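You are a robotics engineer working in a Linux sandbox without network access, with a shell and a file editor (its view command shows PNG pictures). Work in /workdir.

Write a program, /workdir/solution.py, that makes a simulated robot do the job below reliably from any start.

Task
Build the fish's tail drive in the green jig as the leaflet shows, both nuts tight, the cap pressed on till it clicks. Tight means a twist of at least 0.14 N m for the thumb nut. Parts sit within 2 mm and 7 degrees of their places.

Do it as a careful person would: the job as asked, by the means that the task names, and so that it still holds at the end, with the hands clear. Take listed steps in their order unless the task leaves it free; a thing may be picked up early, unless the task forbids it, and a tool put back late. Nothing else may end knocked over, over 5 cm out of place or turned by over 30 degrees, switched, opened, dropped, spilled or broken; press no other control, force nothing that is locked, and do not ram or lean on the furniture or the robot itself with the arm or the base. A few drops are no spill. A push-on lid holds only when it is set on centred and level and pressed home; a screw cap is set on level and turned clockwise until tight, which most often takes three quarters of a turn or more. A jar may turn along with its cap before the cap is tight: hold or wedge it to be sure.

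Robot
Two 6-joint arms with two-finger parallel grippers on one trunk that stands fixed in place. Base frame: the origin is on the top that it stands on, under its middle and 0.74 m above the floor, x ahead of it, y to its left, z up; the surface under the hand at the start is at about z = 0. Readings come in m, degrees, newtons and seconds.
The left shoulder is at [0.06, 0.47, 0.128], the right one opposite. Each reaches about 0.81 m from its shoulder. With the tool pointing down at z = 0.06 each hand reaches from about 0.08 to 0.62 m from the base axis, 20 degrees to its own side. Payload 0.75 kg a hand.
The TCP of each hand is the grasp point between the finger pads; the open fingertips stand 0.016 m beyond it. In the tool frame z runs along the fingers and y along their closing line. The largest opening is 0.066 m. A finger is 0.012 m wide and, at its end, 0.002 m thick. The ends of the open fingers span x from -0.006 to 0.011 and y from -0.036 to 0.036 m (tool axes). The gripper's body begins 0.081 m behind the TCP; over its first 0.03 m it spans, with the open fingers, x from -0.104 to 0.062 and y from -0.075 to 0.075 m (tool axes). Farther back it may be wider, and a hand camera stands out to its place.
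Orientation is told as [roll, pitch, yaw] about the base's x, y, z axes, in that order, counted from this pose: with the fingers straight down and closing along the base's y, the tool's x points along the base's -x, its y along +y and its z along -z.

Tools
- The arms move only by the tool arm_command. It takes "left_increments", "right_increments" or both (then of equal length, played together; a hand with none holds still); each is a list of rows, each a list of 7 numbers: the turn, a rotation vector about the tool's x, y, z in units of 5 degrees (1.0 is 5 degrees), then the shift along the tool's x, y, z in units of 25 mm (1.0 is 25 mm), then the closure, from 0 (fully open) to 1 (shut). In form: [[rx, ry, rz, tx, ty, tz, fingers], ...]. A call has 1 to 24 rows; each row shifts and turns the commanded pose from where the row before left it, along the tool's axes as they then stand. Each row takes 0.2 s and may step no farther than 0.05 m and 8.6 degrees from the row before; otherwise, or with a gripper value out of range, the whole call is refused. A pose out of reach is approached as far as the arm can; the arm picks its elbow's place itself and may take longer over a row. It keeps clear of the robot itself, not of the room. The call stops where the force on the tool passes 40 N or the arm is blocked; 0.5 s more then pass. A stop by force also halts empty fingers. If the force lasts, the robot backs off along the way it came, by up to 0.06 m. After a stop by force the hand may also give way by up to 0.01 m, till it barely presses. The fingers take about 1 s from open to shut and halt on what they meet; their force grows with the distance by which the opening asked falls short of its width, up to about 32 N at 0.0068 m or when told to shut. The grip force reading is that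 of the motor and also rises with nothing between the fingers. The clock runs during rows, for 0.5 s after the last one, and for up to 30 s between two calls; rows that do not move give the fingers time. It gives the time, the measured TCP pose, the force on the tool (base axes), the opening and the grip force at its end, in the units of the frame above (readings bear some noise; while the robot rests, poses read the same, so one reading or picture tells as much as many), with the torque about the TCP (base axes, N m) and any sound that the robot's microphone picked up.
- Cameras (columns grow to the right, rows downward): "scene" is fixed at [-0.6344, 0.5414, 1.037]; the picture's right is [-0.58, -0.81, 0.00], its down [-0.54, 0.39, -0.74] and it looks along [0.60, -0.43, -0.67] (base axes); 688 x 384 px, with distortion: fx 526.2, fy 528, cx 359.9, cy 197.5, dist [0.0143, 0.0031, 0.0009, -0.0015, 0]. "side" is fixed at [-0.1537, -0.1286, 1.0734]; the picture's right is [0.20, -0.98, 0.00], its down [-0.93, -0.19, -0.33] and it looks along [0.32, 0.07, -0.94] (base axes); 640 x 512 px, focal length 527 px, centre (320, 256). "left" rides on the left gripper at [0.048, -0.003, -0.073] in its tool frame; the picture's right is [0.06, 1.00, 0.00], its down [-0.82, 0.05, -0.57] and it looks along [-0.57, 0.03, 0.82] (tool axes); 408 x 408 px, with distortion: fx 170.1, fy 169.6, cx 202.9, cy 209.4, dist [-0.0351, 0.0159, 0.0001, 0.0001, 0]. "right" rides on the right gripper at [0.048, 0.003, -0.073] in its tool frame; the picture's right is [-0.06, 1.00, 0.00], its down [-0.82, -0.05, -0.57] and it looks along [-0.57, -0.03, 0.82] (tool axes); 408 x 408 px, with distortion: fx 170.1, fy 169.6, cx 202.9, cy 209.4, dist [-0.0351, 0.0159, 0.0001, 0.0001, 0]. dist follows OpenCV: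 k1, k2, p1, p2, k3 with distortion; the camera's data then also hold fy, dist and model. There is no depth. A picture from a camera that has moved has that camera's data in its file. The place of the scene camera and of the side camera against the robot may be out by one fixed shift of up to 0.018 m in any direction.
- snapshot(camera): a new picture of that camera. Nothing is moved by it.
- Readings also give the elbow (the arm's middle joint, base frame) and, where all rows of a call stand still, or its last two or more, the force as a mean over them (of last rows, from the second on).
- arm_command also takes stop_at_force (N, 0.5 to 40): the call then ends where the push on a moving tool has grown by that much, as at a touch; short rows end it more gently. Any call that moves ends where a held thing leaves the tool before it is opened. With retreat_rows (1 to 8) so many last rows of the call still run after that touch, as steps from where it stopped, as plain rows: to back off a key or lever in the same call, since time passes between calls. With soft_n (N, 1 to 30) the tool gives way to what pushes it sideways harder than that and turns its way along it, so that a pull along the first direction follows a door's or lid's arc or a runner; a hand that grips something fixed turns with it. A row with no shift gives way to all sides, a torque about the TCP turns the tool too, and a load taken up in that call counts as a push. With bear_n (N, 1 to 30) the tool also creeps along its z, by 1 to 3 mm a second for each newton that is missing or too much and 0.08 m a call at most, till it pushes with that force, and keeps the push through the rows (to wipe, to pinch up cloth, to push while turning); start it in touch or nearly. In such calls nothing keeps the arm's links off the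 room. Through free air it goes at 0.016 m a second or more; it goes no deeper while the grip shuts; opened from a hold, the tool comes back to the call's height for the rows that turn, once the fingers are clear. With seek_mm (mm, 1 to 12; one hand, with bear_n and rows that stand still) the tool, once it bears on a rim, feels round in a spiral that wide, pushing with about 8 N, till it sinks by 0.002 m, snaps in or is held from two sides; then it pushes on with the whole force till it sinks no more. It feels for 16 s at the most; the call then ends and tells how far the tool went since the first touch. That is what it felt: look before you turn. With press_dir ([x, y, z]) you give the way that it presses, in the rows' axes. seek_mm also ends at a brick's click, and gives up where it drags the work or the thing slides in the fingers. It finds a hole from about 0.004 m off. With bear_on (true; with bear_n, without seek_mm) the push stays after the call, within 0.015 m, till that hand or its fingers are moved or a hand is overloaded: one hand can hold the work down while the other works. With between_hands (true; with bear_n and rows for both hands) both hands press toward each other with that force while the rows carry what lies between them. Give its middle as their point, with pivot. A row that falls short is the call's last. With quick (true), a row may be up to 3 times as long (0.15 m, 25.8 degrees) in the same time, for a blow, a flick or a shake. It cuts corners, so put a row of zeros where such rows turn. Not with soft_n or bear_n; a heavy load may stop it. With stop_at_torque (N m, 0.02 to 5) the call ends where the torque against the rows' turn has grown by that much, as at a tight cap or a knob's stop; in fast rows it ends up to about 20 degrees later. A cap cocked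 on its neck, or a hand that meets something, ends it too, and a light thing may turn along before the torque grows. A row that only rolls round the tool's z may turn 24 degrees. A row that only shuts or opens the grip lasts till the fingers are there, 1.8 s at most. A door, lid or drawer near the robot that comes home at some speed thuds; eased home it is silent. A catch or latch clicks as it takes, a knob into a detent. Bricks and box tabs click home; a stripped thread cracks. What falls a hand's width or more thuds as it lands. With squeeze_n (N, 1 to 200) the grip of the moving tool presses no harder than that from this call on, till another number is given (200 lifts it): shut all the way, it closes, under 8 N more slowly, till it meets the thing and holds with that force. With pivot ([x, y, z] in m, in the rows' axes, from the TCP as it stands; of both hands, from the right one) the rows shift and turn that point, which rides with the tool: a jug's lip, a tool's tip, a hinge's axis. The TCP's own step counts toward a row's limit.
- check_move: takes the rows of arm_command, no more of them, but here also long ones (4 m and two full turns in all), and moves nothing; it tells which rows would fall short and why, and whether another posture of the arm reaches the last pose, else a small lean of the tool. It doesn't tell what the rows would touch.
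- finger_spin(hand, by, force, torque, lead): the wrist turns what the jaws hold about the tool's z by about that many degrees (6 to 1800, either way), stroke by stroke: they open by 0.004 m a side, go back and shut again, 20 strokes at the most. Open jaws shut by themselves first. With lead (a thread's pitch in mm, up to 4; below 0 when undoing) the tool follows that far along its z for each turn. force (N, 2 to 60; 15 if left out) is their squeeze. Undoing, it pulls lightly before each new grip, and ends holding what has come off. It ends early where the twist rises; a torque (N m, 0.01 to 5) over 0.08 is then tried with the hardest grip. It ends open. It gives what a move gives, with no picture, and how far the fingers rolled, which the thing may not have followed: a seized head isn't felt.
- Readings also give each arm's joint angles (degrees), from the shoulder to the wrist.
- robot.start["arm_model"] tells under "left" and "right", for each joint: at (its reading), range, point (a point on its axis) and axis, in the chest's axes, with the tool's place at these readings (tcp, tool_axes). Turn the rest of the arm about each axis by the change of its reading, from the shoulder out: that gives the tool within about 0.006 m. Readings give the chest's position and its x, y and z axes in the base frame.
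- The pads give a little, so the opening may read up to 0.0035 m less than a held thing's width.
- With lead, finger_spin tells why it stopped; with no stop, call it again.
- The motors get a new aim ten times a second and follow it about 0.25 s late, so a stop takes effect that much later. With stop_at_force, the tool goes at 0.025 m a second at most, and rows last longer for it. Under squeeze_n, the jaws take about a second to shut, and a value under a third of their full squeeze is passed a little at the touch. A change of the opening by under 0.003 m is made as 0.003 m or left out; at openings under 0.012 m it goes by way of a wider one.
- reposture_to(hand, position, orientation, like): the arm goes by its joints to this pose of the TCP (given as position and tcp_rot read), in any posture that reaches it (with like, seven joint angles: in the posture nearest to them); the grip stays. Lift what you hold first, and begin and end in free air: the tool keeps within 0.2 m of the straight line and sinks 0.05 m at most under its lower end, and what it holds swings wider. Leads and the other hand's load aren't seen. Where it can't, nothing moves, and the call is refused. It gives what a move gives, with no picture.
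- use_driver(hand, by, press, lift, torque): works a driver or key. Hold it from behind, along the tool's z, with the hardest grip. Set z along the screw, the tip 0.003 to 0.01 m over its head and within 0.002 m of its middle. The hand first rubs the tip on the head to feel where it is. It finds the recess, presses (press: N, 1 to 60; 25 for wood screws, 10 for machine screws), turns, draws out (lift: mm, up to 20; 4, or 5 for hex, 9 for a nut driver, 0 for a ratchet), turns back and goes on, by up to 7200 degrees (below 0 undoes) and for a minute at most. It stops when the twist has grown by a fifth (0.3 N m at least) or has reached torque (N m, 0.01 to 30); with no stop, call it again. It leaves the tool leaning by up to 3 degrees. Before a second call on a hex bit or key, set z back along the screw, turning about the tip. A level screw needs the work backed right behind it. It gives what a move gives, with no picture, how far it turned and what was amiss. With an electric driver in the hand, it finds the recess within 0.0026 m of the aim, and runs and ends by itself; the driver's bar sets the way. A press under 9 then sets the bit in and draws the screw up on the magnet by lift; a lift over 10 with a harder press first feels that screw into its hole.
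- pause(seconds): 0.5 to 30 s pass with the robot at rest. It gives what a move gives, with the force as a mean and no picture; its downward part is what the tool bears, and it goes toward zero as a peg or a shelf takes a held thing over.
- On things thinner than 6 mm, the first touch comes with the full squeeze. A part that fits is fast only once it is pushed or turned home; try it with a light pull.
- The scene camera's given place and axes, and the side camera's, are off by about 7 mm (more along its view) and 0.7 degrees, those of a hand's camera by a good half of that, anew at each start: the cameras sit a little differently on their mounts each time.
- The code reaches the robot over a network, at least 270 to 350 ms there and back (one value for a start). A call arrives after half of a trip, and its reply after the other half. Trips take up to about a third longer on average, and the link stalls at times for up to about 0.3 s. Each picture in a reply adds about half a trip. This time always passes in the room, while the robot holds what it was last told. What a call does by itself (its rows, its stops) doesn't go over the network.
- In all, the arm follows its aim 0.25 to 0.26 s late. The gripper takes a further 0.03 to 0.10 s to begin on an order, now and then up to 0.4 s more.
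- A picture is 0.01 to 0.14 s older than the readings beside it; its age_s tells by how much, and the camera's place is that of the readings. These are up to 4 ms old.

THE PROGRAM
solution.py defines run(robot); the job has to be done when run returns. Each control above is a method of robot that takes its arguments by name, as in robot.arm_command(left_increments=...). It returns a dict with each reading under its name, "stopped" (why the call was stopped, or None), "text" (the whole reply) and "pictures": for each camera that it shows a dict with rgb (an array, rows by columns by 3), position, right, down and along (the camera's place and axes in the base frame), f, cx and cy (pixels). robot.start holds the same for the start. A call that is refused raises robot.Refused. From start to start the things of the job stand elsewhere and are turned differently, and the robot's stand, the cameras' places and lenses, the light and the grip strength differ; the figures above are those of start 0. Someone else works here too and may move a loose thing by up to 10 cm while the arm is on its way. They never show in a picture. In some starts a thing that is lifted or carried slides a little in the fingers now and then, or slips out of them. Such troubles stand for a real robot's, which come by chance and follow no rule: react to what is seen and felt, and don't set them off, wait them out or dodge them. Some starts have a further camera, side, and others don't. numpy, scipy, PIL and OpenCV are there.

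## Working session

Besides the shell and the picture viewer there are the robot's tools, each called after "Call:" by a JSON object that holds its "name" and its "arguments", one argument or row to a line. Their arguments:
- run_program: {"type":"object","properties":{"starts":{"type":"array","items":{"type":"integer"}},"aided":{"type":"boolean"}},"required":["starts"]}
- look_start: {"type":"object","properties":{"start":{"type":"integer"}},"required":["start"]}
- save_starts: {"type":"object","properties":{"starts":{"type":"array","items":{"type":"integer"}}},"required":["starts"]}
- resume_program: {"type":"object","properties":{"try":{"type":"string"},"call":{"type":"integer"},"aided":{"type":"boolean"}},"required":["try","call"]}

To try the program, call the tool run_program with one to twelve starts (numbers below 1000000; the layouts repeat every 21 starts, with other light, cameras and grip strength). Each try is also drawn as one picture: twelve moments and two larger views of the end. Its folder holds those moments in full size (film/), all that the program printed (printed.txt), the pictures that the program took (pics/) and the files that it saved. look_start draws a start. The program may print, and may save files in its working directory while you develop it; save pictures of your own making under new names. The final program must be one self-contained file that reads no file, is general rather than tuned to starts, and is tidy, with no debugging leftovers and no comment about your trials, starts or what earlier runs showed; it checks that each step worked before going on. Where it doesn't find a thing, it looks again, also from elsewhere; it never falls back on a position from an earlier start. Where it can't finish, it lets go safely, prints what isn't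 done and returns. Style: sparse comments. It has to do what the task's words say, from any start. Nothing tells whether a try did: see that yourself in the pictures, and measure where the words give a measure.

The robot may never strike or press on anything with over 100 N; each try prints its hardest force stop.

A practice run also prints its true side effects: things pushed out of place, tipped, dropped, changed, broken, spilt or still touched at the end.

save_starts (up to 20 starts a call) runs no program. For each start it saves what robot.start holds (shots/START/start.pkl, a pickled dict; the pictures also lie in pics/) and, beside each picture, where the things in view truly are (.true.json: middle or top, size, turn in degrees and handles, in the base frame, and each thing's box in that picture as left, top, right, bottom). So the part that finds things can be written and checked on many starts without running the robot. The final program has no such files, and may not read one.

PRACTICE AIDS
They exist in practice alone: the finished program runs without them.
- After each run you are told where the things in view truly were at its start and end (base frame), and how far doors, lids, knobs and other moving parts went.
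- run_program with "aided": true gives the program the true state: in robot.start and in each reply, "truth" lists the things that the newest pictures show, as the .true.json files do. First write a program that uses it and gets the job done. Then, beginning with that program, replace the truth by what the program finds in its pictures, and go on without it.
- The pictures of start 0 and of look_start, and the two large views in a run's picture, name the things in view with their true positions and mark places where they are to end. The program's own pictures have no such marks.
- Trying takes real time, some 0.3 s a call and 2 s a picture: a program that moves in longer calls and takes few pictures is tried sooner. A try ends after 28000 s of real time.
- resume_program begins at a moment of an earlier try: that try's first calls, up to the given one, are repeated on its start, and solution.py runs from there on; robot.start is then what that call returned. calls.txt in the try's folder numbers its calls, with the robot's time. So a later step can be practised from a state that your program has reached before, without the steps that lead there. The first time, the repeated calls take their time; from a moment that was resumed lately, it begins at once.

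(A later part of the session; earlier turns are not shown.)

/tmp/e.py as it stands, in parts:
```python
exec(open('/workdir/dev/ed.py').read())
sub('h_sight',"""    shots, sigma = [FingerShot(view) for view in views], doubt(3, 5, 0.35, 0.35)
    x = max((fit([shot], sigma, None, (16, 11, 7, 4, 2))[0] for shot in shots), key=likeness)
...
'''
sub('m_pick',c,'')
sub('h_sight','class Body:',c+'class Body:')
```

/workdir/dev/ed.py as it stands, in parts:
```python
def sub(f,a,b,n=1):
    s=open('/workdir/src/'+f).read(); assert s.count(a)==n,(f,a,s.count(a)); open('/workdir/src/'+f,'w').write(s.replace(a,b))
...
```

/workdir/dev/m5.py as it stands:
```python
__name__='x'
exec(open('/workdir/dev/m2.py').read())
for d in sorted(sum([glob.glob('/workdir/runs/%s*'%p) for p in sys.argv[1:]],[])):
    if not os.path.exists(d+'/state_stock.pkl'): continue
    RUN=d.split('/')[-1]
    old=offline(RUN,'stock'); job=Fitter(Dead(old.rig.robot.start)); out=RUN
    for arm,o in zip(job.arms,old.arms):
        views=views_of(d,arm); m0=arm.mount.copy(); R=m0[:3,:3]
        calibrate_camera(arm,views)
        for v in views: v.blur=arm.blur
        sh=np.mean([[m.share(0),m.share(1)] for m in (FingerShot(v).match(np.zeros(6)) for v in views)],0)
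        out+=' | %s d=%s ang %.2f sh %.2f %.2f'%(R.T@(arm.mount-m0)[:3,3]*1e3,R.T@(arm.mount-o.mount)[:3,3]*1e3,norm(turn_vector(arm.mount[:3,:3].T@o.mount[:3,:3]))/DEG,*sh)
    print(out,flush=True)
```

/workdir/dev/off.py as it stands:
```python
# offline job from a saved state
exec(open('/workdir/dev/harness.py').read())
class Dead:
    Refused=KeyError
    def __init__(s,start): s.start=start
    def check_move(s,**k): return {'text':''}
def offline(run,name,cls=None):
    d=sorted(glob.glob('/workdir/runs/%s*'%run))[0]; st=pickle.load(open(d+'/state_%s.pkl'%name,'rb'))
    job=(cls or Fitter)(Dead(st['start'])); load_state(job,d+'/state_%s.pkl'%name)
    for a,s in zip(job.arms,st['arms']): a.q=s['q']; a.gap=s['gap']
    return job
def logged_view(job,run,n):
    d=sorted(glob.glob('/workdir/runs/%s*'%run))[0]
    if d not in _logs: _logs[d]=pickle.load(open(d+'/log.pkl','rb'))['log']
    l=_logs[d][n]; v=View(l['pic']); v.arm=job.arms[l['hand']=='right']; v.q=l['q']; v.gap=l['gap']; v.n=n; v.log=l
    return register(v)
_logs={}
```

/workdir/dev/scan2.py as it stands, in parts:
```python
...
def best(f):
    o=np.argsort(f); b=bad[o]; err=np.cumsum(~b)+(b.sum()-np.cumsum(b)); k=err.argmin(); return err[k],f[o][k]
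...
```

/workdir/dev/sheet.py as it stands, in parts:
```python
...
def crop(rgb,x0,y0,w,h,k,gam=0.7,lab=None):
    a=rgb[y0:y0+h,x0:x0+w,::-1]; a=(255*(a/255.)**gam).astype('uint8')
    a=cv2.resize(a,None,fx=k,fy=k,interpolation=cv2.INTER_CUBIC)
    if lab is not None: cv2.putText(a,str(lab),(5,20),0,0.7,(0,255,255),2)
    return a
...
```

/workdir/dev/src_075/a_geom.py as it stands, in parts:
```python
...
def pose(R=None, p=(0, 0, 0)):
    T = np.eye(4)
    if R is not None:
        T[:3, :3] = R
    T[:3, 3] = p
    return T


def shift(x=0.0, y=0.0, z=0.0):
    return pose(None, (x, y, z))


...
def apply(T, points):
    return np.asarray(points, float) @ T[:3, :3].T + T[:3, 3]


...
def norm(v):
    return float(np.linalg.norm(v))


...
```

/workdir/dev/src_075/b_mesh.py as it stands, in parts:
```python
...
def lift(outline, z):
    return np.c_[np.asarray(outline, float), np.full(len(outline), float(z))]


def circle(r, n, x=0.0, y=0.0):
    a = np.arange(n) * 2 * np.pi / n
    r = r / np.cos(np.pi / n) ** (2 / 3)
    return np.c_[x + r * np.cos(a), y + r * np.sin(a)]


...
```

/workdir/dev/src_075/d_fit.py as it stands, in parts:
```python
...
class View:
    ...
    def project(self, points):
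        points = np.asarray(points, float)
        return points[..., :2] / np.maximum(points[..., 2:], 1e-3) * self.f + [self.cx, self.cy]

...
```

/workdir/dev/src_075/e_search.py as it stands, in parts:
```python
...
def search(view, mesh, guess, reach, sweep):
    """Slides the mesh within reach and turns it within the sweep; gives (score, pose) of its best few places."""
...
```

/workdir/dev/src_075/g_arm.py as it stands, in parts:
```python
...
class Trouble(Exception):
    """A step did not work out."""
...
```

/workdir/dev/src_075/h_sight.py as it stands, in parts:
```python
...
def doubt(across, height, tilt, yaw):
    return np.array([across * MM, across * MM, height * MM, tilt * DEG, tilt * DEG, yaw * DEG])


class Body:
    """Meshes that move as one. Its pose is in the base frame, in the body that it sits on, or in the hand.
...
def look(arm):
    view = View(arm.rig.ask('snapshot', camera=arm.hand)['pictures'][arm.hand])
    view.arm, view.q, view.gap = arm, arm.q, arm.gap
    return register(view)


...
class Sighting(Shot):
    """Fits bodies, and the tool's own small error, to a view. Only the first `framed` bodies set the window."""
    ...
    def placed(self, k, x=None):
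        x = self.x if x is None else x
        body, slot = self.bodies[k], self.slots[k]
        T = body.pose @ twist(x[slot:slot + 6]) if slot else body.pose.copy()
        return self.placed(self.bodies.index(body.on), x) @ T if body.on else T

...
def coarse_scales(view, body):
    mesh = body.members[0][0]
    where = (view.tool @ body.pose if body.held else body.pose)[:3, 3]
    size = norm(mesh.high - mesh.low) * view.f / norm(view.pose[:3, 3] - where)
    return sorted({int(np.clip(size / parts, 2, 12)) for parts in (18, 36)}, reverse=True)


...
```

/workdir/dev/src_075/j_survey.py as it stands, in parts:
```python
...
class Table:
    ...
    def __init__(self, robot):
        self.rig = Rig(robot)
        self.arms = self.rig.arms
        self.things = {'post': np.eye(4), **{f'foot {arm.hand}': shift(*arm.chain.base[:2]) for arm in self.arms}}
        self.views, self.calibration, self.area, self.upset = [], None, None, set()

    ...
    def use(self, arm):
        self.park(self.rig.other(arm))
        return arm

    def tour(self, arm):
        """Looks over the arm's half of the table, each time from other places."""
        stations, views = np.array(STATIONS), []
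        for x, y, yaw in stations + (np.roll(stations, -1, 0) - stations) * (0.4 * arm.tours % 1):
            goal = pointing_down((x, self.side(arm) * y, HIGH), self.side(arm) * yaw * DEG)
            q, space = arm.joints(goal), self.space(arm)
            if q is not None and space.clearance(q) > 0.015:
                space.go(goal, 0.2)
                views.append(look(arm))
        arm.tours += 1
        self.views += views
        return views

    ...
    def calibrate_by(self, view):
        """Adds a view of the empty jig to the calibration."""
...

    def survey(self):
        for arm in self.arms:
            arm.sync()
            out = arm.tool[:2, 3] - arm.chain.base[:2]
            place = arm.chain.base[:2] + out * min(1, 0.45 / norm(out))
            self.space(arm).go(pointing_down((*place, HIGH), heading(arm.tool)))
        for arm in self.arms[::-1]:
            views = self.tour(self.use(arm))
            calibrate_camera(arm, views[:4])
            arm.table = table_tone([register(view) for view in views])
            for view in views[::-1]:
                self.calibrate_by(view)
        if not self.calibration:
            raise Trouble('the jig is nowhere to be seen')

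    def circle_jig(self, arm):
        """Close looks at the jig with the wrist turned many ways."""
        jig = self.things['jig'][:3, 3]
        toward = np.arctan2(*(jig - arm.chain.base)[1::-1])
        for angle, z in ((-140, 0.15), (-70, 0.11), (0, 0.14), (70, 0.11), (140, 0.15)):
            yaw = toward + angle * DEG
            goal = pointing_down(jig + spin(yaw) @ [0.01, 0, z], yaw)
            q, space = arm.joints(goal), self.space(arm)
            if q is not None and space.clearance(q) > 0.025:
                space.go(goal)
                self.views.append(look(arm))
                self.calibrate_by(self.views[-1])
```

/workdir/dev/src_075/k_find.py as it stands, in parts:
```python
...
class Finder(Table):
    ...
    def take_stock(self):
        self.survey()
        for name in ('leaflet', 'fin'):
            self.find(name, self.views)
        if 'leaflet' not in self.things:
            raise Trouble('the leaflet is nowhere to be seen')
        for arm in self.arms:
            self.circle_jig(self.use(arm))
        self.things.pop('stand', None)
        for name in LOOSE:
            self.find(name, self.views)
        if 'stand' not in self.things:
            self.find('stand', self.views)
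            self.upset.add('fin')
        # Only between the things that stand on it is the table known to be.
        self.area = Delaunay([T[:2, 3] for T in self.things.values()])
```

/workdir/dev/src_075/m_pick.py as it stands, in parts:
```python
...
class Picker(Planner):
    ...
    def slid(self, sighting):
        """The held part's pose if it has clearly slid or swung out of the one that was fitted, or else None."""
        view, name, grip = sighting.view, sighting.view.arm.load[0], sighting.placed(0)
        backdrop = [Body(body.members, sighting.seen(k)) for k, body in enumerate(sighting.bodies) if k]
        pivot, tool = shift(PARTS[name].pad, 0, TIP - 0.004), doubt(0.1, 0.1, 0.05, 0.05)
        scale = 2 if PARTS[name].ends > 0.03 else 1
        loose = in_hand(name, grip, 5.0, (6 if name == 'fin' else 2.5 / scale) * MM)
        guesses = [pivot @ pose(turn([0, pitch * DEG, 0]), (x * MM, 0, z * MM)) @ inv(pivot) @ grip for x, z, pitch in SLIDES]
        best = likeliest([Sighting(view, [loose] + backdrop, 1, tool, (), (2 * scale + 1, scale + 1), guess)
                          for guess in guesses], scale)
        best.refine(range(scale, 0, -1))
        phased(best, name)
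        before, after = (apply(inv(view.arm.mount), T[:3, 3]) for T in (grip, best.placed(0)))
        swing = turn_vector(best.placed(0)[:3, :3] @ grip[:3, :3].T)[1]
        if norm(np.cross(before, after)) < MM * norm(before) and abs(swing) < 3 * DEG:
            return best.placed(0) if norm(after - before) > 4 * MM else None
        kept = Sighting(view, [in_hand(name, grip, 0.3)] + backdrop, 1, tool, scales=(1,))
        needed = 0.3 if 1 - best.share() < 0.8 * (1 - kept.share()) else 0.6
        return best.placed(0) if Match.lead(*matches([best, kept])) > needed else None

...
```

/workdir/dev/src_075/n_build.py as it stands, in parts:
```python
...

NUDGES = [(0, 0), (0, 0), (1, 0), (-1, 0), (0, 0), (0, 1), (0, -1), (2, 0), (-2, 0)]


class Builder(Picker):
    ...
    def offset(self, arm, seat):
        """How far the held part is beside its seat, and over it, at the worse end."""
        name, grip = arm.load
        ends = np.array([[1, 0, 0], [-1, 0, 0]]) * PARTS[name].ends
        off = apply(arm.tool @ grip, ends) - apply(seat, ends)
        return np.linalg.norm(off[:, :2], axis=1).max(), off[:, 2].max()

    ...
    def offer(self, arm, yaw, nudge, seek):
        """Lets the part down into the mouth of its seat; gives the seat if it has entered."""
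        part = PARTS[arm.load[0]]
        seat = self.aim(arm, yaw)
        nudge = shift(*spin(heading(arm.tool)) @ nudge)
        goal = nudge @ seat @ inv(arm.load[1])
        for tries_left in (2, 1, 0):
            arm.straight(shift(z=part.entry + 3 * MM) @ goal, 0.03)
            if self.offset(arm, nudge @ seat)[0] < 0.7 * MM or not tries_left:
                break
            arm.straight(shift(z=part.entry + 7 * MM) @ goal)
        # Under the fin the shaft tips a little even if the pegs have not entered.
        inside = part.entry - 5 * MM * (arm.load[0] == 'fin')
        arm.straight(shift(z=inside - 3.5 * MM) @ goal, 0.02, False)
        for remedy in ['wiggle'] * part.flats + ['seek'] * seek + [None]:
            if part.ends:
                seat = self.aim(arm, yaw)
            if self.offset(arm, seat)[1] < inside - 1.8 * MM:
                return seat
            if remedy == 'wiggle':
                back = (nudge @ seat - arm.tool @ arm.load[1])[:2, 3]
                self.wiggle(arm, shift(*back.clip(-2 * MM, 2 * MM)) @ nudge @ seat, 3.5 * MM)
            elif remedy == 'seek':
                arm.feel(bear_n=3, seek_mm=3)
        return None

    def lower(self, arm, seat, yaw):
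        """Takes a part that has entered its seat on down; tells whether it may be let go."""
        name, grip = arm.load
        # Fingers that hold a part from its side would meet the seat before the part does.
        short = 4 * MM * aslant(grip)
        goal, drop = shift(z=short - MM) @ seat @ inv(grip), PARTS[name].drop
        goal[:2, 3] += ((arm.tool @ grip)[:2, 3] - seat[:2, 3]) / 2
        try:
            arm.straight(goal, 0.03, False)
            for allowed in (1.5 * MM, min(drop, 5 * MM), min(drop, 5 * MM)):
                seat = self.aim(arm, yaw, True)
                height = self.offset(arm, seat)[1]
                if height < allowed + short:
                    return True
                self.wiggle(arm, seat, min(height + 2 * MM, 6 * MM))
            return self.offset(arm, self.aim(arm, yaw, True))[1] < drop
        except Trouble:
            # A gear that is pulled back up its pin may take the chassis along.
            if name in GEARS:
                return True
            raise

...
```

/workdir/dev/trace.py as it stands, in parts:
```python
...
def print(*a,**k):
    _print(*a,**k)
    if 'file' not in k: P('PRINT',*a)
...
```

```bash
cd /workdir; export OMP_NUM_THREADS=1 OPENBLAS_NUM_THREADS=1; sed -i "s/sub('h_sight'/sub('h_sight.py'/; s/sub('m_pick'/sub('m_pick.py'/" /tmp/e.py; python /tmp/e.py
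cat > /tmp/e2.py <<'E'
exec(open('/workdir/dev/ed.py').read())
sub('j_survey.py',"self.views, self.calibration, self.area, self.upset = [], None, None, set()","self.calibration, self.area, self.upset = None, None, set()")
sub('j_survey.py',"        self.views += views\n","")
sub('j_survey.py',"""    def survey(self):
""","""    def survey(self):
        \"\"\"Calibrates both cameras and finds the jig; gives the views.\"\"\"
        seen = []
""")
sub('j_survey.py',"""                self.calibrate_by(view)
        if not self.calibration:
            raise Trouble('the jig is nowhere to be seen')
""","""                self.calibrate_by(view)
            seen += views
        if not self.calibration:
            raise Trouble('the jig is nowhere to be seen')
        return seen
""")
sub('j_survey.py',"""        jig = self.things['jig'][:3, 3]
""","""        jig, views = self.things['jig'][:3, 3], []
""")
sub('j_survey.py',"""                self.views.append(look(arm))
                self.calibrate_by(self.views[-1])
""","""                views.append(look(arm))
                self.calibrate_by(views[-1])
        return views
""")
sub('k_find.py',"        self.survey()\n","        views = self.survey()\n")
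sub('k_find.py',"            self.circle_jig(self.use(arm))\n","            views += self.circle_jig(self.use(arm))\n")
sub('k_find.py',"self.views","views",3)
E
python /tmp/e2.py; cat dev/trace.py
(python dev/m5.py 075 > /tmp/m5a.txt &) ; python dev/m5.py 064 072 > /tmp/m5b.txt; cat /tmp/m5a.txt /tmp/m5b.txt
```

```text
# tracing wrappers for the build layer
exec(open('/workdir/dev/harness.py').read())
import functools,traceback,resource
TR=open('trace.txt','w')
def P(*a): print('[%d]'%CALLS[0],*a,file=TR,flush=True)
def truth_of(job,name,near):
    c=[t for t in (job.rig.robot.truth or []) if TRUE.get(t['name'],[0])[0]==kind(name)]
    if not c: return ''
    t=min(c,key=lambda t:norm(np.array(t['centre'][:2])-near[:2,3]))
    return 'TRUTH %s yaw %.0f tilt %.0f z %s'%(np.array(t['centre'][:2])*1e3,t['yaw']+TRUE[t['name']][1],t['tilt'],np.array(t['foot_top_z'])*1e3)
def pz(T): return '%s yaw %.1f tilt %.1f'%((T[:3,3]*1e3).round(1),(np.arctan2(T[1,2],T[0,2]) if tumbled(T) else yaw_of(T))/DEG,tilt_of(T)/DEG)
def r1(v): return np.round(v,1)
def hook(cls,name,after=None,before=None):
    f=getattr(cls,name)
    def g(self,*a,**k):
        b=before(self,*a,**k) if before else None
        r=f(self,*a,**k)
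        if after: after(self,r,b,*a,**k)
        return r
    setattr(cls,name,g)
BEL=[None]
_likeliest=likeliest
def likeliest(*a):
    BEL[0]=_likeliest(*a); return BEL[0]
def _loose(job,s,b,arm,name,reach):
    s=s and BEL[0]
    if s: draw(s); P(' loose',name,'pic',s.view.n,'share %.2f'%s.share(),'moved',r1(untwist(inv(b)@job.things[name])*U),pz(job.things[name]),truth_of(job,name,b))
    else: P(' loose',name,'NOT SEEN pic',len(LOG)-1,truth_of(job,name,b))
hook(Picker,'sight_loose',_loose,lambda job,arm,name,reach:job.things[name])
hook(Planner,'plan',lambda job,r,b,name:sys._getframe(2).f_code.co_name=='approach' and P('plan',name,'cost %.1f'%r[0],r[1] and r[1].hand,r[1] and 'yaw %.0f lean %.0f width %.0f'%(heading(r[2])/DEG,(np.pi-tilt_of(r[2]))/DEG,r[3]*1e3)))
def _pick(job,arm,b,name):
    s=HELD[0]; draw(s); P(' held',name,'pic',s.view.n,'share %.2f'%s.share(),'change',r1(s.x[7:14]*np.r_[U,1e3]),'gap %.1f'%(arm.gap*1e3),truth_of(job,name,arm.tool)); HELD[0]=None
hook(Picker,'pick',_pick)
HELD=[None]
def _slid(job,r,b,s):
    if len(s.bodies)==1: HELD[0]=s
    if r is not None: P('   SLID',s.view.n,r1(untwist(shift(-PAD,0,.004-TIP)@r@inv(s.placed(0))@shift(PAD,0,TIP-.004))*U))
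hook(Picker,'slid',_slid)
def _works(job,r,b,view,bodies,name,scales=()):
    arm=view.arm; s,seat=r
    if not bodies[0].held: return
    draw(s); P(' works',name,'pic',s.view.n,'shares',np.array([s.share(k) for k in range(len(s.bodies))]),'tool',r1(s.x[:6]*U),'first',r1(s.x[7:14]*np.r_[U,1e3]),'off',r1(untwist(inv(seat)@arm.tool@s.placed(0))*U))
hook(Builder,'sight_works',_works)
def _seated(job,r,b,view,name):
    s,off=r; draw(s); P(' seated',name,'pic',view.n,'shares',np.array([s.share(k) for k in range(len(s.bodies))]),'tool',r1(s.x[:6]*U),'col %.2f'%s.coloured(),'off',r1(untwist(off)*U),truth_of(job,name,job.seat(name)))
hook(Builder,'sight_seated',_seated)
LAST=[None]
def _offset(job,r,b,arm,seat):
    if LAST[0]!=CALLS[0]: P('   offset',r1(np.array(r)*1e3),'xy',r1(((arm.tool@arm.load[1])[:2,3]-seat[:2,3])*1e3),'F',arm.force)
    LAST[0]=CALLS[0]
hook(Builder,'offset',_offset)
hook(Builder,'wiggle',None,lambda job,*a:P('   WIGGLE'))
hook(Builder,'offer',lambda job,r,b,*a:r is None and P('   NOT ENTERED'),lambda job,arm,yaw,nudge,seek:P('  OFFER',nudge[:2]*1e3))
hook(Builder,'lower',lambda job,r,b,*a:r or P('   NOT LOWERED'))
hook(Builder,'ease_down',None,lambda job,*a:P('  EASE DOWN'))
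hook(Builder,'let_go',None,lambda job,arm:P('  LET GO swing %.1f'%(job.swing/DEG)))
hook(Picker,'put_down',None,lambda job,*a:P('  PUT BACK'))
hook(Planner,'berth',lambda job,r,b,arm:P('  BERTH',pz(r),'cpu %.0f'%(time.process_time()-b)),lambda job,arm:time.process_time())
hook(Picker,'make_room',lambda job,r,b,spot,cost:b is not None and norm(b-job.things['fin'])>1e-4 and P(' ROOM',pz(b),'->',pz(job.things['fin'])),lambda job,spot,cost:job.things.get('fin'))
hook(Picker,'shut',lambda job,r,b,arm,name,grip,width:arm.load or P('  SHUT FAILED gap %.1f'%(r*1e3)))
hook(Arm,'reaches',lambda arm,r,b,goal:r or P('  NO REACH'))
hook(Arm,'feel',lambda arm,r,b,**k:P('   SEEK went',r1((arm.tool-b)[:3,3]*1e3),'F',arm.force),lambda arm,**k:arm.tool)
hook(Arm,'sync',lambda arm,r,b:sys._getframe(2).f_code.co_name=='feel' and P('   sync moved',r1((arm.tool-b[0])[:3,3]*1e3),'F before',b[1]),lambda arm:(arm.tool,arm.force))
hook(Arm,'roll',lambda arm,r,b,angle,step,**k:P('   roll %.0f ->%.1f twist %.2f'%(angle/DEG,arm.q[5]*arm.chain.clockwise/DEG,arm.twist),'' if r else arm.rig.reply['stopped'][:60]) if angle>13*DEG or abs(arm.twist)>.075 else None)
hook(Builder,'inspect',lambda job,r,b,arm,name,rise=0:P(' CHECK',name,r,truth_of(job,name,job.seat(name))))
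hook(Picker,'examine',lambda job,r,b,name:P(' EXAMINED',name,BEL[0] and 'pic %d share %.2f'%(BEL[0].view.n,BEL[0].share()),pz(job.things[name]),truth_of(job,name,job.things[name]),'cpu %.0f'%(time.process_time()-b)),lambda job,name:(BEL.__setitem__(0,None),time.process_time())[1])
hook(Picker,'hunt',lambda job,r,b,arm,name:P(' HUNTED',name,pz(job.things[name]),truth_of(job,name,job.things[name])),lambda job,arm,name:P(' HUNT',name))
def _note(tag):
    def f(job,name=''): NOTE[0]=tag+' '+name; P('====',NOTE[0],'t=%.0f'%job.rig.robot.time,'cpu %.0f'%time.process_time(),'mem %.0f'%(resource.getrusage(0).ru_maxrss/1e3))
    return f
hook(Builder,'install',lambda job,r,b,name:save_state(job,name.replace(' ','')),_note('install'))
hook(Fitter,'tighten',lambda job,r,b,name:save_state(job,'tight'+name[-1]),_note('tighten'))
hook(Fitter,'press_cap',lambda job,r,b:save_state(job,'pressed'),_note('press'))
hook(Finder,'take_stock',lambda job,r,b:(save_state(job,'stock'),P('missing',[n for n in LOOSE if n not in job.things])))
_call=Rig.call; KNOWN={}
def call(self,control,**k):
    r=_call(self,control,**k)
    if r.get('heard') or r['stopped']: P('   !!',r.get('heard') or '',(r['stopped'] or '')[:200])
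    held=[kind(a.load[0]) for a in self.arms if a.load]
    for t in r.get('truth') or []:
        n=TRUE.get(t['name'],[t['name']])[0]; c=np.array(t['centre']); old=KNOWN.setdefault(n,[])
        if n in held: KNOWN[n]=[]; continue
        if len(old)>=1+(n=='nut') and min(norm(c-o) for o in old)>.0035:
            k=int(np.argmin([norm(c-o) for o in old])); P('   ?? MOVED',n,old[k]*1e3,c*1e3,'tilt',t['tilt']); old[k]=c
        elif all(norm(c-o)>.0035 for o in old): old.append(c)
    return r
Rig.call=call
_print=print
def print(*a,**k):
    _print(*a,**k)
    if 'file' not in k: P('PRINT',*a)
def guarded(job,f):
    try: f()
    except BaseException as e:
        P('END',traceback.format_exc()); _print('FAILED at',NOTE[0],repr(e)[:200])
    else: P('END ok'); _print('finished')
    finally: dump(job)
    job.leave()
def _beside(job,r,b,view,off):
    s=SIGHT[0]; draw(s); t=[t for t in job.rig.robot.truth or [] if t['name']=='tail fin']
    P(' beside pic',view.n,'shares',np.array([s.share(k) for k in range(len(s.bodies))]),'col %.2f'%s.coloured(),'tool',r1(s.x[:6]*U),'from',r1(untwist(off@flat(0,0,0,-np.pi*(off[0,0]<0)))*U),'to',r is not None and r1(untwist(r@flat(0,0,0,-np.pi*(off[0,0]<0)))*U),t and 'TRUE h %.0f tilt %.0f'%(t[0]['centre'][2]*1e3-137.3,t[0]['tilt']))
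hook(Builder,'sight_beside',_beside)
SIGHT=[None]
hook(Sighting,'__init__',lambda s,r,b,*a,**k:SIGHT.__setitem__(0,s))
075_start315 | [ 3.  -2.8 -3.7] d=[-0. -0.  0.] ang 0.01 sh 0.68 0.67 | [-1.2 -0.4  5.4] d=[ 0.  0. -0.] ang 0.00 sh 0.71 0.75
075_start316 | [ 1.2  0.2 -0.4] d=[-0.  -0.1  0.1] ang 0.03 sh 0.68 0.72 | [ 2.3 -0.4  4.9] d=[-0.  0.  0.] ang 0.00 sh 0.71 0.73
075_start317 | [ 3.3 -2.1  2.5] d=[0.  0.  0.1] ang 0.03 sh 0.72 0.73 | [ 2.1  1.3 -2.3] d=[-0.   0.   0.1] ang 0.02 sh 0.76 0.73
075_start318 | [3.3 1.7 4.3] d=[-0.   0.   0.1] ang 0.03 sh 0.69 0.71 | [ 1.3  2.7 -0.1] d=[ 0.  -0.1  0.3] ang 0.03 sh 0.64 0.65
075_start319 | [-0.1 -0.2 14.4] d=[-2.6 -2.6  6.7] ang 0.66 sh 0.76 0.79 | [-2.5 -0.5 -4.6] d=[-0.   0.   0.2] ang 0.04 sh 0.70 0.72
075_start320 | [ 0.2 -1.7 -5.5] d=[-0.   0.   0.2] ang 0.04 sh 0.73 0.74 | [ 2.  -1.9 -4.8] d=[-0.   0.1  0.2] ang 0.06 sh 0.70 0.72
075_start321 | [ 0.2  0.5 -1.2] d=[-0.  -0.   0.2] ang 0.02 sh 0.74 0.73 | [3.7 4.3 1. ] d=[-0.   0.   0.1] ang 0.03 sh 0.63 0.77
075_start322 | [-0.9 -0.7  1.3] d=[-0.  -0.   0.1] ang 0.03 sh 0.69 0.68 | [-0.6  1.1 -7.8] d=[0.  0.  0.2] ang 0.03 sh 0.57 0.60
075_start323 | [-2.6 -1.1  9.6] d=[0.1 0.  0.1] ang 0.04 sh 0.77 0.74 | [-0.3  1.6 -4.4] d=[0.  0.  0.1] ang 0.03 sh 0.63 0.73
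075_start324 | [-4.  -7.5 -2. ] d=[-3.9 -3.2 -3.1] ang 0.98 sh 0.74 0.70 | [ 0.9  2.4 -1.2] d=[ 0. -0.  0.] ang 0.01 sh 0.70 0.73
064_start252 | [-3.3  2.   5.8] d=[-0.  0.  0.] ang 0.00 sh 0.73 0.72 | [ 0.5  2.5 -5.9] d=[0. 0. 0.] ang 0.00 sh 0.61 0.66
064_start253 | [-3.8  0.8  1.3] d=[-0.   0.   0.1] ang 0.03 sh 0.70 0.74 | [-3.  -2.7  8.7] d=[-0.  -0.   0.1] ang 0.02 sh 0.76 0.80
064_start254 | [-3.5 -0.1 -5.5] d=[-0. -0.  0.] ang 0.00 sh 0.71 0.66 | [ 1.1 -1.9 -0.4] d=[ 0. -0.  0.] ang 0.00 sh 0.74 0.73
064_start255 | [ 1.2 -4.7  6.2] d=[0.  0.  0.1] ang 0.02 sh 0.73 0.80 | [ 2.2 -1.1  9.3] d=[-0.   0.   0.1] ang 0.04 sh 0.76 0.81
064_start256 | [3.5 1.7 7.3] d=[-0.   0.   0.1] ang 0.03 sh 0.69 0.70 | [ -7.9   0.4 -11.4] d=[0.  0.  0.2] ang 0.02 sh 0.60 0.61
064_start257 | [-1.2 -2.6  1.7] d=[0.  0.  0.1] ang 0.02 sh 0.71 0.72 | [-0.6 -0.4  6.5] d=[0.  0.  0.1] ang 0.04 sh 0.64 0.73
064_start259 | [0.3 1.3 0.1] d=[0.  0.  0.1] ang 0.03 sh 0.68 0.73 | [-2.5 -0.1  2.3] d=[-0.   0.   0.1] ang 0.02 sh 0.70 0.76
064_start261 | [3.1 2.8 4.4] d=[0.  0.1 0.1] ang 0.04 sh 0.69 0.72 | [ 3.1 -0.7 -4. ] d=[-0.1  0.1  0.2] ang 0.05 sh 0.75 0.76
064_start262 | [-2.9 -1.6 -2.6] d=[-0.  -0.   0.2] ang 0.02 sh 0.68 0.72 | [ 2.5 -1.8 -1.6] d=[-0.   0.   0.1] ang 0.02 sh 0.75 0.78
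064_start264 | [-0.   0.1  6.4] d=[-0.   0.   0.1] ang 0.03 sh 0.74 0.74 | [ 4.2  1.5 -9.6] d=[-0.   0.   0.1] ang 0.02 sh 0.59 0.63
072_start283 | [0.4 0.5 3.1] d=[0.  0.  0.2] ang 0.05 sh 0.75 0.71 | [-2.9 -2.2 -0.4] d=[-0.   0.   0.3] ang 0.06 sh 0.68 0.70
072_start287 | [0.8 0.1 0.3] d=[-0.   0.   0.2] ang 0.04 sh 0.76 0.70 | [-1.9  0.6 11.3] d=[-0.  -0.   0.3] ang 0.04 sh 0.73 0.77
```

```bash
cd /workdir; cat > dev/letgo.py <<'E'
import glob,re,sys,collections
import numpy as np
rows=collections.defaultdict(list)
for d in sorted(sum([glob.glob('/workdir/runs/%s*'%p) for p in sys.argv[1:]],[])):
    try: L=open(d+'/trace.txt').read().split('\n')
    except: continue
    part=None; off=None; sh=None
    for i,l in enumerate(L):
        m=re.search(r'==== install (\w+)',l)
        if m: part=m[1]
        m=re.search(r'offset \[\s*([-\d.]+)\s+([-\d.]+)',l)
        if m: off=(float(m[1]),float(m[2]))
        m=re.search(r' works .*shares \[\s*([-\d.e]+)',l)
        if m: sh=float(m[1])
        if 'LET GO' in l:
            nxt=next((x for x in L[i:] if 'CHECK' in x),'')
            ok=re.search(r'CHECK \S+( \d)? 0\.0 ',nxt) is not None
            rows[part].append((off[0],off[1],sh,ok,d.split('/')[-1]))
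for p,r in rows.items():
    a=np.array([x[:3] for x in r if x[3]]); print(p,len(a),'lateral pct',np.percentile(a[:,0],[50,90,99,100]).round(1),'share pct',np.percentile(a[:,2],[0,2,10,50]).round(2))
    for x in r:
        if not x[3]: print('     not ok',x)
E
python dev/letgo.py 06 07
```

```text
fin 14 lateral pct [1.2 2.  2.4 2.4] share pct [0.5  0.5  0.51 0.57]
     not ok (2.7, 1.5, 0.59, False, '068_start267')
     not ok (3.1, -0.2, 0.27, False, '069_start267')
     not ok (1.6, 5.6, 0.54, False, '071_start281')
     not ok (1.9, 0.6, 0.36, False, '071_start281')
     not ok (4.2, 5.8, 0.62, False, '072_start287')
     not ok (3.5, 6.1, 0.52, False, '072_start287')
     not ok (6.2, 0.3, 0.44, False, '072_start287')
     not ok (0.3, -1.2, 0.56, False, '075_start322')
     not ok (1.4, -1.2, 0.73, False, '075_start322')
chassis 16 lateral pct [0.6 0.8 0.8 0.8] share pct [0.45 0.45 0.48 0.6 ]
crown 16 lateral pct [0.4 0.8 3.  3.4] share pct [0.19 0.31 0.61 0.73]
motor 16 lateral pct [0.4 0.7 1.5 1.7] share pct [0.23 0.25 0.34 0.54]
     not ok (0.8, 0.3, 0.59, False, '071_start281')
middle 16 lateral pct [0.4 1.  1.9 2.1] share pct [-0.02  0.    0.07  0.26]
sector 15 lateral pct [0.5 0.8 1.1 1.2] share pct [0.25 0.28 0.35 0.48]
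     not ok (9.3, 0.2, 0.07, False, '075_start324')
bridge 15 lateral pct [1.  1.3 1.3 1.3] share pct [0.53 0.56 0.63 0.7 ]
nut 30 lateral pct [0.5 1.1 1.9 1.9] share pct [0.27 0.29 0.39 0.53]
     not ok (9.1, 2.4, 0.17, False, '072_start283')
arm 14 lateral pct [0.8 1.  1.5 1.6] share pct [0.7  0.7  0.7  0.74]
cap 12 lateral pct [0.6 1.2 1.6 1.6] share pct [0.23 0.24 0.26 0.36]
     not ok (1.8, 0.1, 0.45, False, '075_start315')
```

```bash
cd /workdir; cat > /tmp/e.py <<'E'
exec(open('/workdir/dev/ed.py').read())
sub('m_pick.py',"return best.placed(0) if norm(after - before) > 4 * MM else None","return best.placed(0) if name == 'fin' and norm(after - before) > 4 * MM else None")
sub('n_build.py',"""            if self.offset(arm, seat)[1] < inside - 1.8 * MM:
                return seat
""","""            beside, height = self.offset(arm, seat)
            if beside > ASTRAY:
                break
            if height < inside - 1.8 * MM:
                return seat
""")
sub('n_build.py',"""                height = self.offset(arm, seat)[1]
                if height < allowed + short:
""","""                beside, height = self.offset(arm, seat)
                if beside > ASTRAY and name not in GEARS:
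                    return False
                if height < allowed + short:
""")
sub('n_build.py',"(2, 0), (-2, 0)]\n","(2, 0), (-2, 0)]\nASTRAY = 5 * MM\n")
E
python /tmp/e.py; grep -n "EXAMINED" runs/07[1-5]*/trace.txt | grep -v nut | cut -c1-230 | head -50; cat dev/ov.py
```

```text
runs/074_start308/trace.txt:296:[1028]  EXAMINED fin pic 143 share 0.79 [ 287.  -385.9    9.6] yaw 111.0 tilt 0.0 TRUTH [ 282. -386.] yaw 111 tilt 0 z [ 12. 177.] cpu 7
runs/075_start315/trace.txt:17:[85]  EXAMINED chassis None [280.6 338.2   0. ] yaw -153.0 tilt 0.0 TRUTH [282. 338.] yaw 26 tilt 0 z [ 0. 47.] cpu 0
runs/075_start315/trace.txt:62:[175]  EXAMINED motor None [191.4 152.9   0. ] yaw 162.0 tilt 0.0 TRUTH [191. 153.] yaw 163 tilt 0 z [ 0. 15.] cpu 0
runs/075_start315/trace.txt:263:[809]  EXAMINED arm pic 123 share 0.84 [ 214.5 -384.8    7.5] yaw -46.0 tilt 87.6 TRUTH [ 219. -393.] yaw 44 tilt 90 z [ 0. 16.] cpu 2
runs/075_start315/trace.txt:272:[851]  EXAMINED arm pic 128 share 0.83 [ 169.5 -322.5   -0.6] yaw 50.7 tilt 0.0 TRUTH [ 167. -323.] yaw 230 tilt 0 z [ 0. 22.] cpu 2
runs/075_start315/trace.txt:295:[914]  EXAMINED cap pic 141 share 0.65 [ 164.4 -380.5   -0.3] yaw -0.1 tilt 0.0 TRUTH [ 162. -381.] yaw -135 tilt 0 z [ 0. 13.] cpu 1
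runs/075_start319/trace.txt:15:[79]  EXAMINED chassis None [142.8 195.7   0. ] yaw -141.0 tilt 0.0 TRUTH [140. 199.] yaw -141 tilt 0 z [ 0. 47.] cpu 0
runs/075_start321/trace.txt:240:[700]  EXAMINED cap pic 95 share 0.82 [ 333.  -135.6   12.4] yaw -66.7 tilt 179.8 TRUTH [ 336. -132.] yaw -155 tilt 0 z [ 0. 13.] cpu 1
runs/075_start321/trace.txt:249:[737]  EXAMINED cap pic 100 share 0.81 [306.1 234.2   6.5] yaw -165.0 tilt 90.4 TRUTH [299. 236.] yaw 110 tilt 87 z [-3. 17.] cpu 1
runs/075_start321/trace.txt:259:[775]  EXAMINED cap pic 106 share 0.87 [306.1 230.6  12.4] yaw -34.4 tilt 179.3 TRUTH [307. 234.] yaw 151 tilt 0 z [ 0. 13.] cpu 1
runs/075_start321/trace.txt:269:[815]  EXAMINED cap pic 115 share 0.66 [297.  228.2   6.4] yaw 15.5 tilt 91.4 TRUTH [304. 234.] yaw -74 tilt 90 z [-3. 17.] cpu 1
runs/075_start321/trace.txt:278:[851]  EXAMINED cap pic 120 share 0.85 [301.1 227.1  12.4] yaw 60.8 tilt 179.0 TRUTH [301. 231.] yaw -136 tilt 0 z [ 0. 13.] cpu 1
runs/075_start321/trace.txt:287:[886]  EXAMINED cap pic 127 share 0.68 [299.8 226.1   6.4] yaw 15.0 tilt 90.5 TRUTH [306. 231.] yaw -74 tilt 87 z [ 0. 14.] cpu 1
runs/075_start321/trace.txt:296:[922]  EXAMINED cap pic 133 share 0.86 [301.2 227.3  12.4] yaw -131.1 tilt 178.9 TRUTH [300. 230.] yaw -67 tilt 0 z [ 0. 13.] cpu 1
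runs/075_start321/trace.txt:305:[960]  EXAMINED cap pic 137 share 0.65 [300.4 225.9   6.5] yaw 16.1 tilt 89.1 TRUTH [307. 231.] yaw 103 tilt 87 z [-3. 17.] cpu 1
runs/075_start321/trace.txt:314:[995]  EXAMINED cap pic 143 share 0.87 [297.3 227.3  12.4] yaw -15.0 tilt 178.8 TRUTH [298. 230.] yaw 64 tilt 0 z [ 0. 13.] cpu 1
runs/075_start321/trace.txt:323:[1031]  EXAMINED cap pic 151 share 0.64 [295.8 229.8   6.6] yaw 15.4 tilt 90.6 TRUTH [303. 235.] yaw 103 tilt 87 z [-3. 17.] cpu 1
runs/075_start321/trace.txt:333:[1069]  EXAMINED cap pic 156 share 0.86 [299.6 229.   12.3] yaw -32.9 tilt 179.2 TRUTH [300. 232.] yaw 57 tilt 0 z [ 0. 13.] cpu 1
runs/075_start321/trace.txt:342:[1107]  EXAMINED cap pic 164 share 0.68 [299.2 226.9   6.5] yaw 16.2 tilt 90.4 TRUTH [306. 232.] yaw -163 tilt 87 z [ 0. 14.] cpu 1
import sys,glob,cv2,numpy as np,pickle
# ov.py run x0 y0 w h k n... : raw crop (top) and overlay (bottom)
RUN=sorted(glob.glob('/workdir/runs/%s*'%sys.argv[1]))[0]; x0,y0,w,h=map(int,sys.argv[2:6]); k=float(sys.argv[6]); ns=list(map(int,sys.argv[7:]))
exec(open('/workdir/dev/lib.py').read())
L=pickle.load(open(RUN+'/log.pkl','rb'))['log']; top=[];bot=[]
for n in ns:
    a=crop(View(L[n]['pic']).rgb.clip(0,255),x0,y0,w,h,k,0.6,n); top.append(a)
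    o=cv2.imread(RUN+'/ov_%03d.jpg'%n)
    bot.append(np.zeros_like(a) if o is None else cv2.resize(o[2*y0:2*(y0+h),2*x0:2*(x0+w)],a.shape[1::-1],interpolation=cv2.INTER_CUBIC))
cv2.imwrite('/workdir/v/a.jpg',np.vstack([np.hstack(top),np.hstack(bot)]))
```

```bash
cd /workdir; cat > dev/q1.py <<'E'
exec(open('/workdir/dev/off.py').read())
import sys
def tiles(sets,kind_='cap',k=4,r=32):
    rows=[]
    for RUN,ns,spot in sets:
        job=offline(RUN,'bridge'); row=[]
        for n in ns:
            v=logged_view(job,RUN,n); u,w=v.project(apply(inv(v.pose),np.array(spot)*MM))
            u,w=np.clip([u,w],r,408-r).astype(int)
            row.append(crop(v.rgb.clip(0,255),u-r,w-r,2*r,2*r,k,0.8,n))
        rows.append(np.hstack(row))
    return rows
if __name__=='__main__':
    rows=tiles([('075_start321',(93,94,95),(334,-134,6)),('075_start321',(106,107,108),(306,231,6)),('075_start321',(99,100,101),(301,234,6)),('075_start315',(139,140,141),(164,-380,6))],k=2.5)
    cv2.imwrite('/workdir/v/a.jpg',np.vstack([np.hstack(rows[:2]),np.hstack(rows[2:])]))
E
python dev/q1.py; grep -ln "tilt 1[5-8][0-9] z" runs/*/trace.txt | head -20; grep -n "cap.*tilt 1[5-8][0-9] z" runs/0[5-7]*/trace.txt | cut -c1-220 | head
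```

```text
runs/072_start283/trace.txt
runs/072_start287/trace.txt
runs/074_start304/trace.txt
runs/074_start308/trace.txt
runs/075_start315/trace.txt
runs/075_start315/trace.txt:310:[943]  seated cap pic 149 shares [0.6  0.78 0.83 0.84] tool [ 0.3  0.4  0.1  0.1 -0.2  0. ] col 0.00 off [  0.9   1.9   4.3   1.3 -11.  120.5] TRUTH [ 154. -103.] yaw 92 tilt 180 z [45. 58
runs/075_start315/trace.txt:311:[947]  seated cap pic 150 shares [0.51 0.69 0.9  0.73] tool [-0.5 -0.6  0.2 -0.1  0.3 -0. ] col 0.00 off [ -0.6  -2.3   4.7  -9.2  17.2 118.1] TRUTH [ 154. -103.] yaw 92 tilt 180 z [45. 58
runs/075_start315/trace.txt:312:[947]  CHECK cap None TRUTH [ 154. -103.] yaw 92 tilt 180 z [45. 58.]
runs/075_start315/trace.txt:316:[984]  seated cap pic 166 shares [0.64 0.8  0.82 0.88] tool [ 0.2  0.1  0.1 -0.  -0.1 -0. ] col 0.00 off [  1.3   3.    1.6  13.4 -11.9   4.4] TRUTH [ 154. -103.] yaw 92 tilt 180 z [45. 58
runs/075_start315/trace.txt:317:[988]  seated cap pic 167 shares [0.48 0.65 0.88 0.76] tool [-0.5 -0.3  0.2 -0.   0.2  0. ] col 0.00 off [-1.5 -2.1  4.2 -9.5 12.   1.5] TRUTH [ 154. -103.] yaw 92 tilt 180 z [45. 58.]
runs/075_start315/trace.txt:318:[988]  CHECK cap None TRUTH [ 154. -103.] yaw 92 tilt 180 z [45. 58.]
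runs/075_start315/trace.txt:322:[1025]  seated cap pic 183 shares [0.53 0.68 0.87 0.78] tool [-0.6 -0.2  0.2 -0.1  0.4  0. ] col 0.00 off [ 0.5 -1.9  3.1 -5.7 -8.7 -0.3] TRUTH [ 154. -103.] yaw 92 tilt 180 z [45. 58.]
runs/075_start315/trace.txt:323:[1029]  seated cap pic 184 shares [0.64 0.8  0.82 0.82] tool [ 0.2 -0.   0.2 -0.  -0.2  0.1] col 0.00 off [ 0.8  1.5  1.7  2.1 -0.7  1. ] TRUTH [ 154. -103.] yaw 92 tilt 180 z [45. 58.]
runs/075_start315/trace.txt:324:[1029]  CHECK cap None TRUTH [ 154. -103.] yaw 92 tilt 180 z [45. 58.]
runs/075_start315/trace.txt:328:[1066]  seated cap pic 200 shares [0.65 0.78 0.83 0.85] tool [ 0.6  0.1  0.   0.1 -0.2 -0. ] col 0.00 off [  1.2   2.2   3.    9.1 -10.2   3.7] TRUTH [ 154. -103.] yaw 92 tilt 180 z [45. 5
```

View /workdir/v/a.jpg

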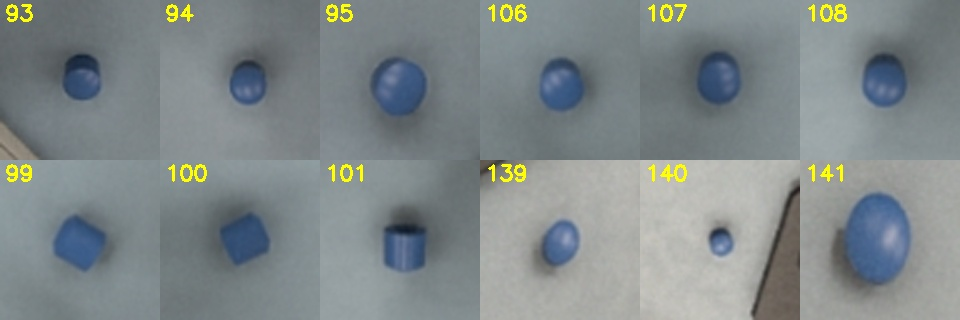

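```bash
cd /workdir; cat > /tmp/q.py <<'E'
__name__='x'
exec(open('/workdir/dev/q1.py').read())
rows=tiles([('075_start315',(149,150,166,183),(154,-103,55))],k=4,r=30)
cv2.imwrite('/workdir/v/a.jpg',rows[0])
E
python /tmp/q.py
```

```text
(no output)
```

View /workdir/v/a.jpg

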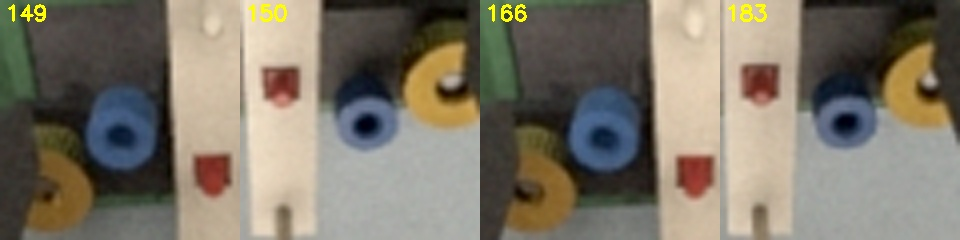

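```bash
cd /workdir; export OMP_NUM_THREADS=1 OPENBLAS_NUM_THREADS=1; cat > dev/q2.py <<'E'
exec(open('/workdir/dev/off.py').read())
import re,sys
def bore(view,T):
    top=np.r_[T[:2,3],apply(T,MESH['cap'].points)[:,2].max()]
    def light(r):
        uv=view.project(apply(inv(view.pose),top+lift(circle(r*MM,12),0))).astype(np.float32)
        return np.median(cv2.remap(view.photo,uv[None],None,cv2.INTER_LINEAR)[0,:,2])
    return light(1.2)/light(4.7)
def test(RUN,n,spot,z=0):
    job=offline(RUN,'bridge'); v=logged_view(job,RUN,n); mesh=MESH['cap']
    T=search(v,mesh,shift(*spot,z),0.012,0)[0][1]
    b=Body(mesh,T,doubt(3,.7,1.5,12)); s=Sighting(v,[b],1,doubt(.1,.1,.2,.1),coarse_scales(v,b))
    return '%d:%.2f(%.0fmm)'%(n,bore(v,s.seen()),norm(v.pose[:3,3]-T[:3,3])*1e3)
print('down',[test('075_start315',n,(.154,-.103),.045) for n in (149,150,166,167,183,184,200)])
print('up',[test('075_start321',n,(.334,-.134)) for n in (93,94,95)],[test('075_start321',n,(.306,.231)) for n in (106,107,108,120,121,122,133)])
for d in sorted(glob.glob('/workdir/runs/07[245]*')+glob.glob('/workdir/runs/064*')):
    RUN=d.split('/')[-1]; out=[]
    for m in re.findall(r'loose cap pic (\d+) .*\] \[\s*([-\d.]+)\s+([-\d.]+)\s+[-\d.]+\s*\] yaw \S+ tilt 0.0',open(d+'/trace.txt').read())[:2]:
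        if os.path.exists(d+'/log.pkl'): out.append(test(RUN,int(m[0]),np.array(m[1:],float)*MM))
    print(RUN,out); _logs.clear()
E
sed -i 's/import re,sys/import re,sys,os/' dev/q2.py; python dev/q2.py
```

```text
down ['149:0.44(157mm)', '150:0.32(167mm)', '166:0.46(157mm)', '167:0.30(168mm)', '183:0.36(166mm)', '184:0.44(157mm)', '200:0.45(158mm)']
up ['93:1.07(165mm)', '94:1.10(181mm)', '95:0.99(146mm)'] ['106:1.05(149mm)', '107:1.04(149mm)', '108:1.13(149mm)', '120:1.04(148mm)', '121:1.11(149mm)', '122:1.00(130mm)', '133:1.10(149mm)']
064_start252 ['100:1.25(130mm)', '101:1.24(109mm)']
064_start253 ['89:0.97(113mm)', '90:1.03(95mm)']
064_start254 ['103:1.03(126mm)', '104:1.03(103mm)']
064_start255 ['94:1.02(119mm)', '95:1.06(97mm)']
064_start256 ['90:1.05(138mm)', '91:1.06(115mm)']
064_start257 []
064_start259 ['88:1.03(122mm)', '89:1.05(102mm)']
064_start261 ['90:1.03(130mm)', '91:1.04(109mm)']
064_start262 ['105:0.99(128mm)', '106:1.05(105mm)']
064_start264 ['86:0.98(124mm)', '87:1.03(99mm)']
072_start283 []
072_start287 ['157:1.07(118mm)', '158:1.10(95mm)']
074_start304 ['154:1.06(125mm)', '155:1.04(104mm)']
074_start308 ['133:1.07(120mm)', '134:1.06(97mm)']
075_start315 ['144:1.04(120mm)', '145:1.01(98mm)']
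075_start316 ['87:1.02(119mm)', '88:1.02(98mm)']
075_start317 ['97:1.01(130mm)', '98:1.02(107mm)']
075_start318 ['89:1.08(128mm)', '90:1.03(105mm)']
075_start319 ['94:1.04(132mm)', '95:1.00(110mm)']
075_start320 ['93:1.05(130mm)', '94:1.00(107mm)']
075_start321 []
075_start322 ['89:1.04(131mm)', '90:1.05(112mm)']
075_start323 ['90:1.13(116mm)', '91:1.09(95mm)']
075_start324 []
```

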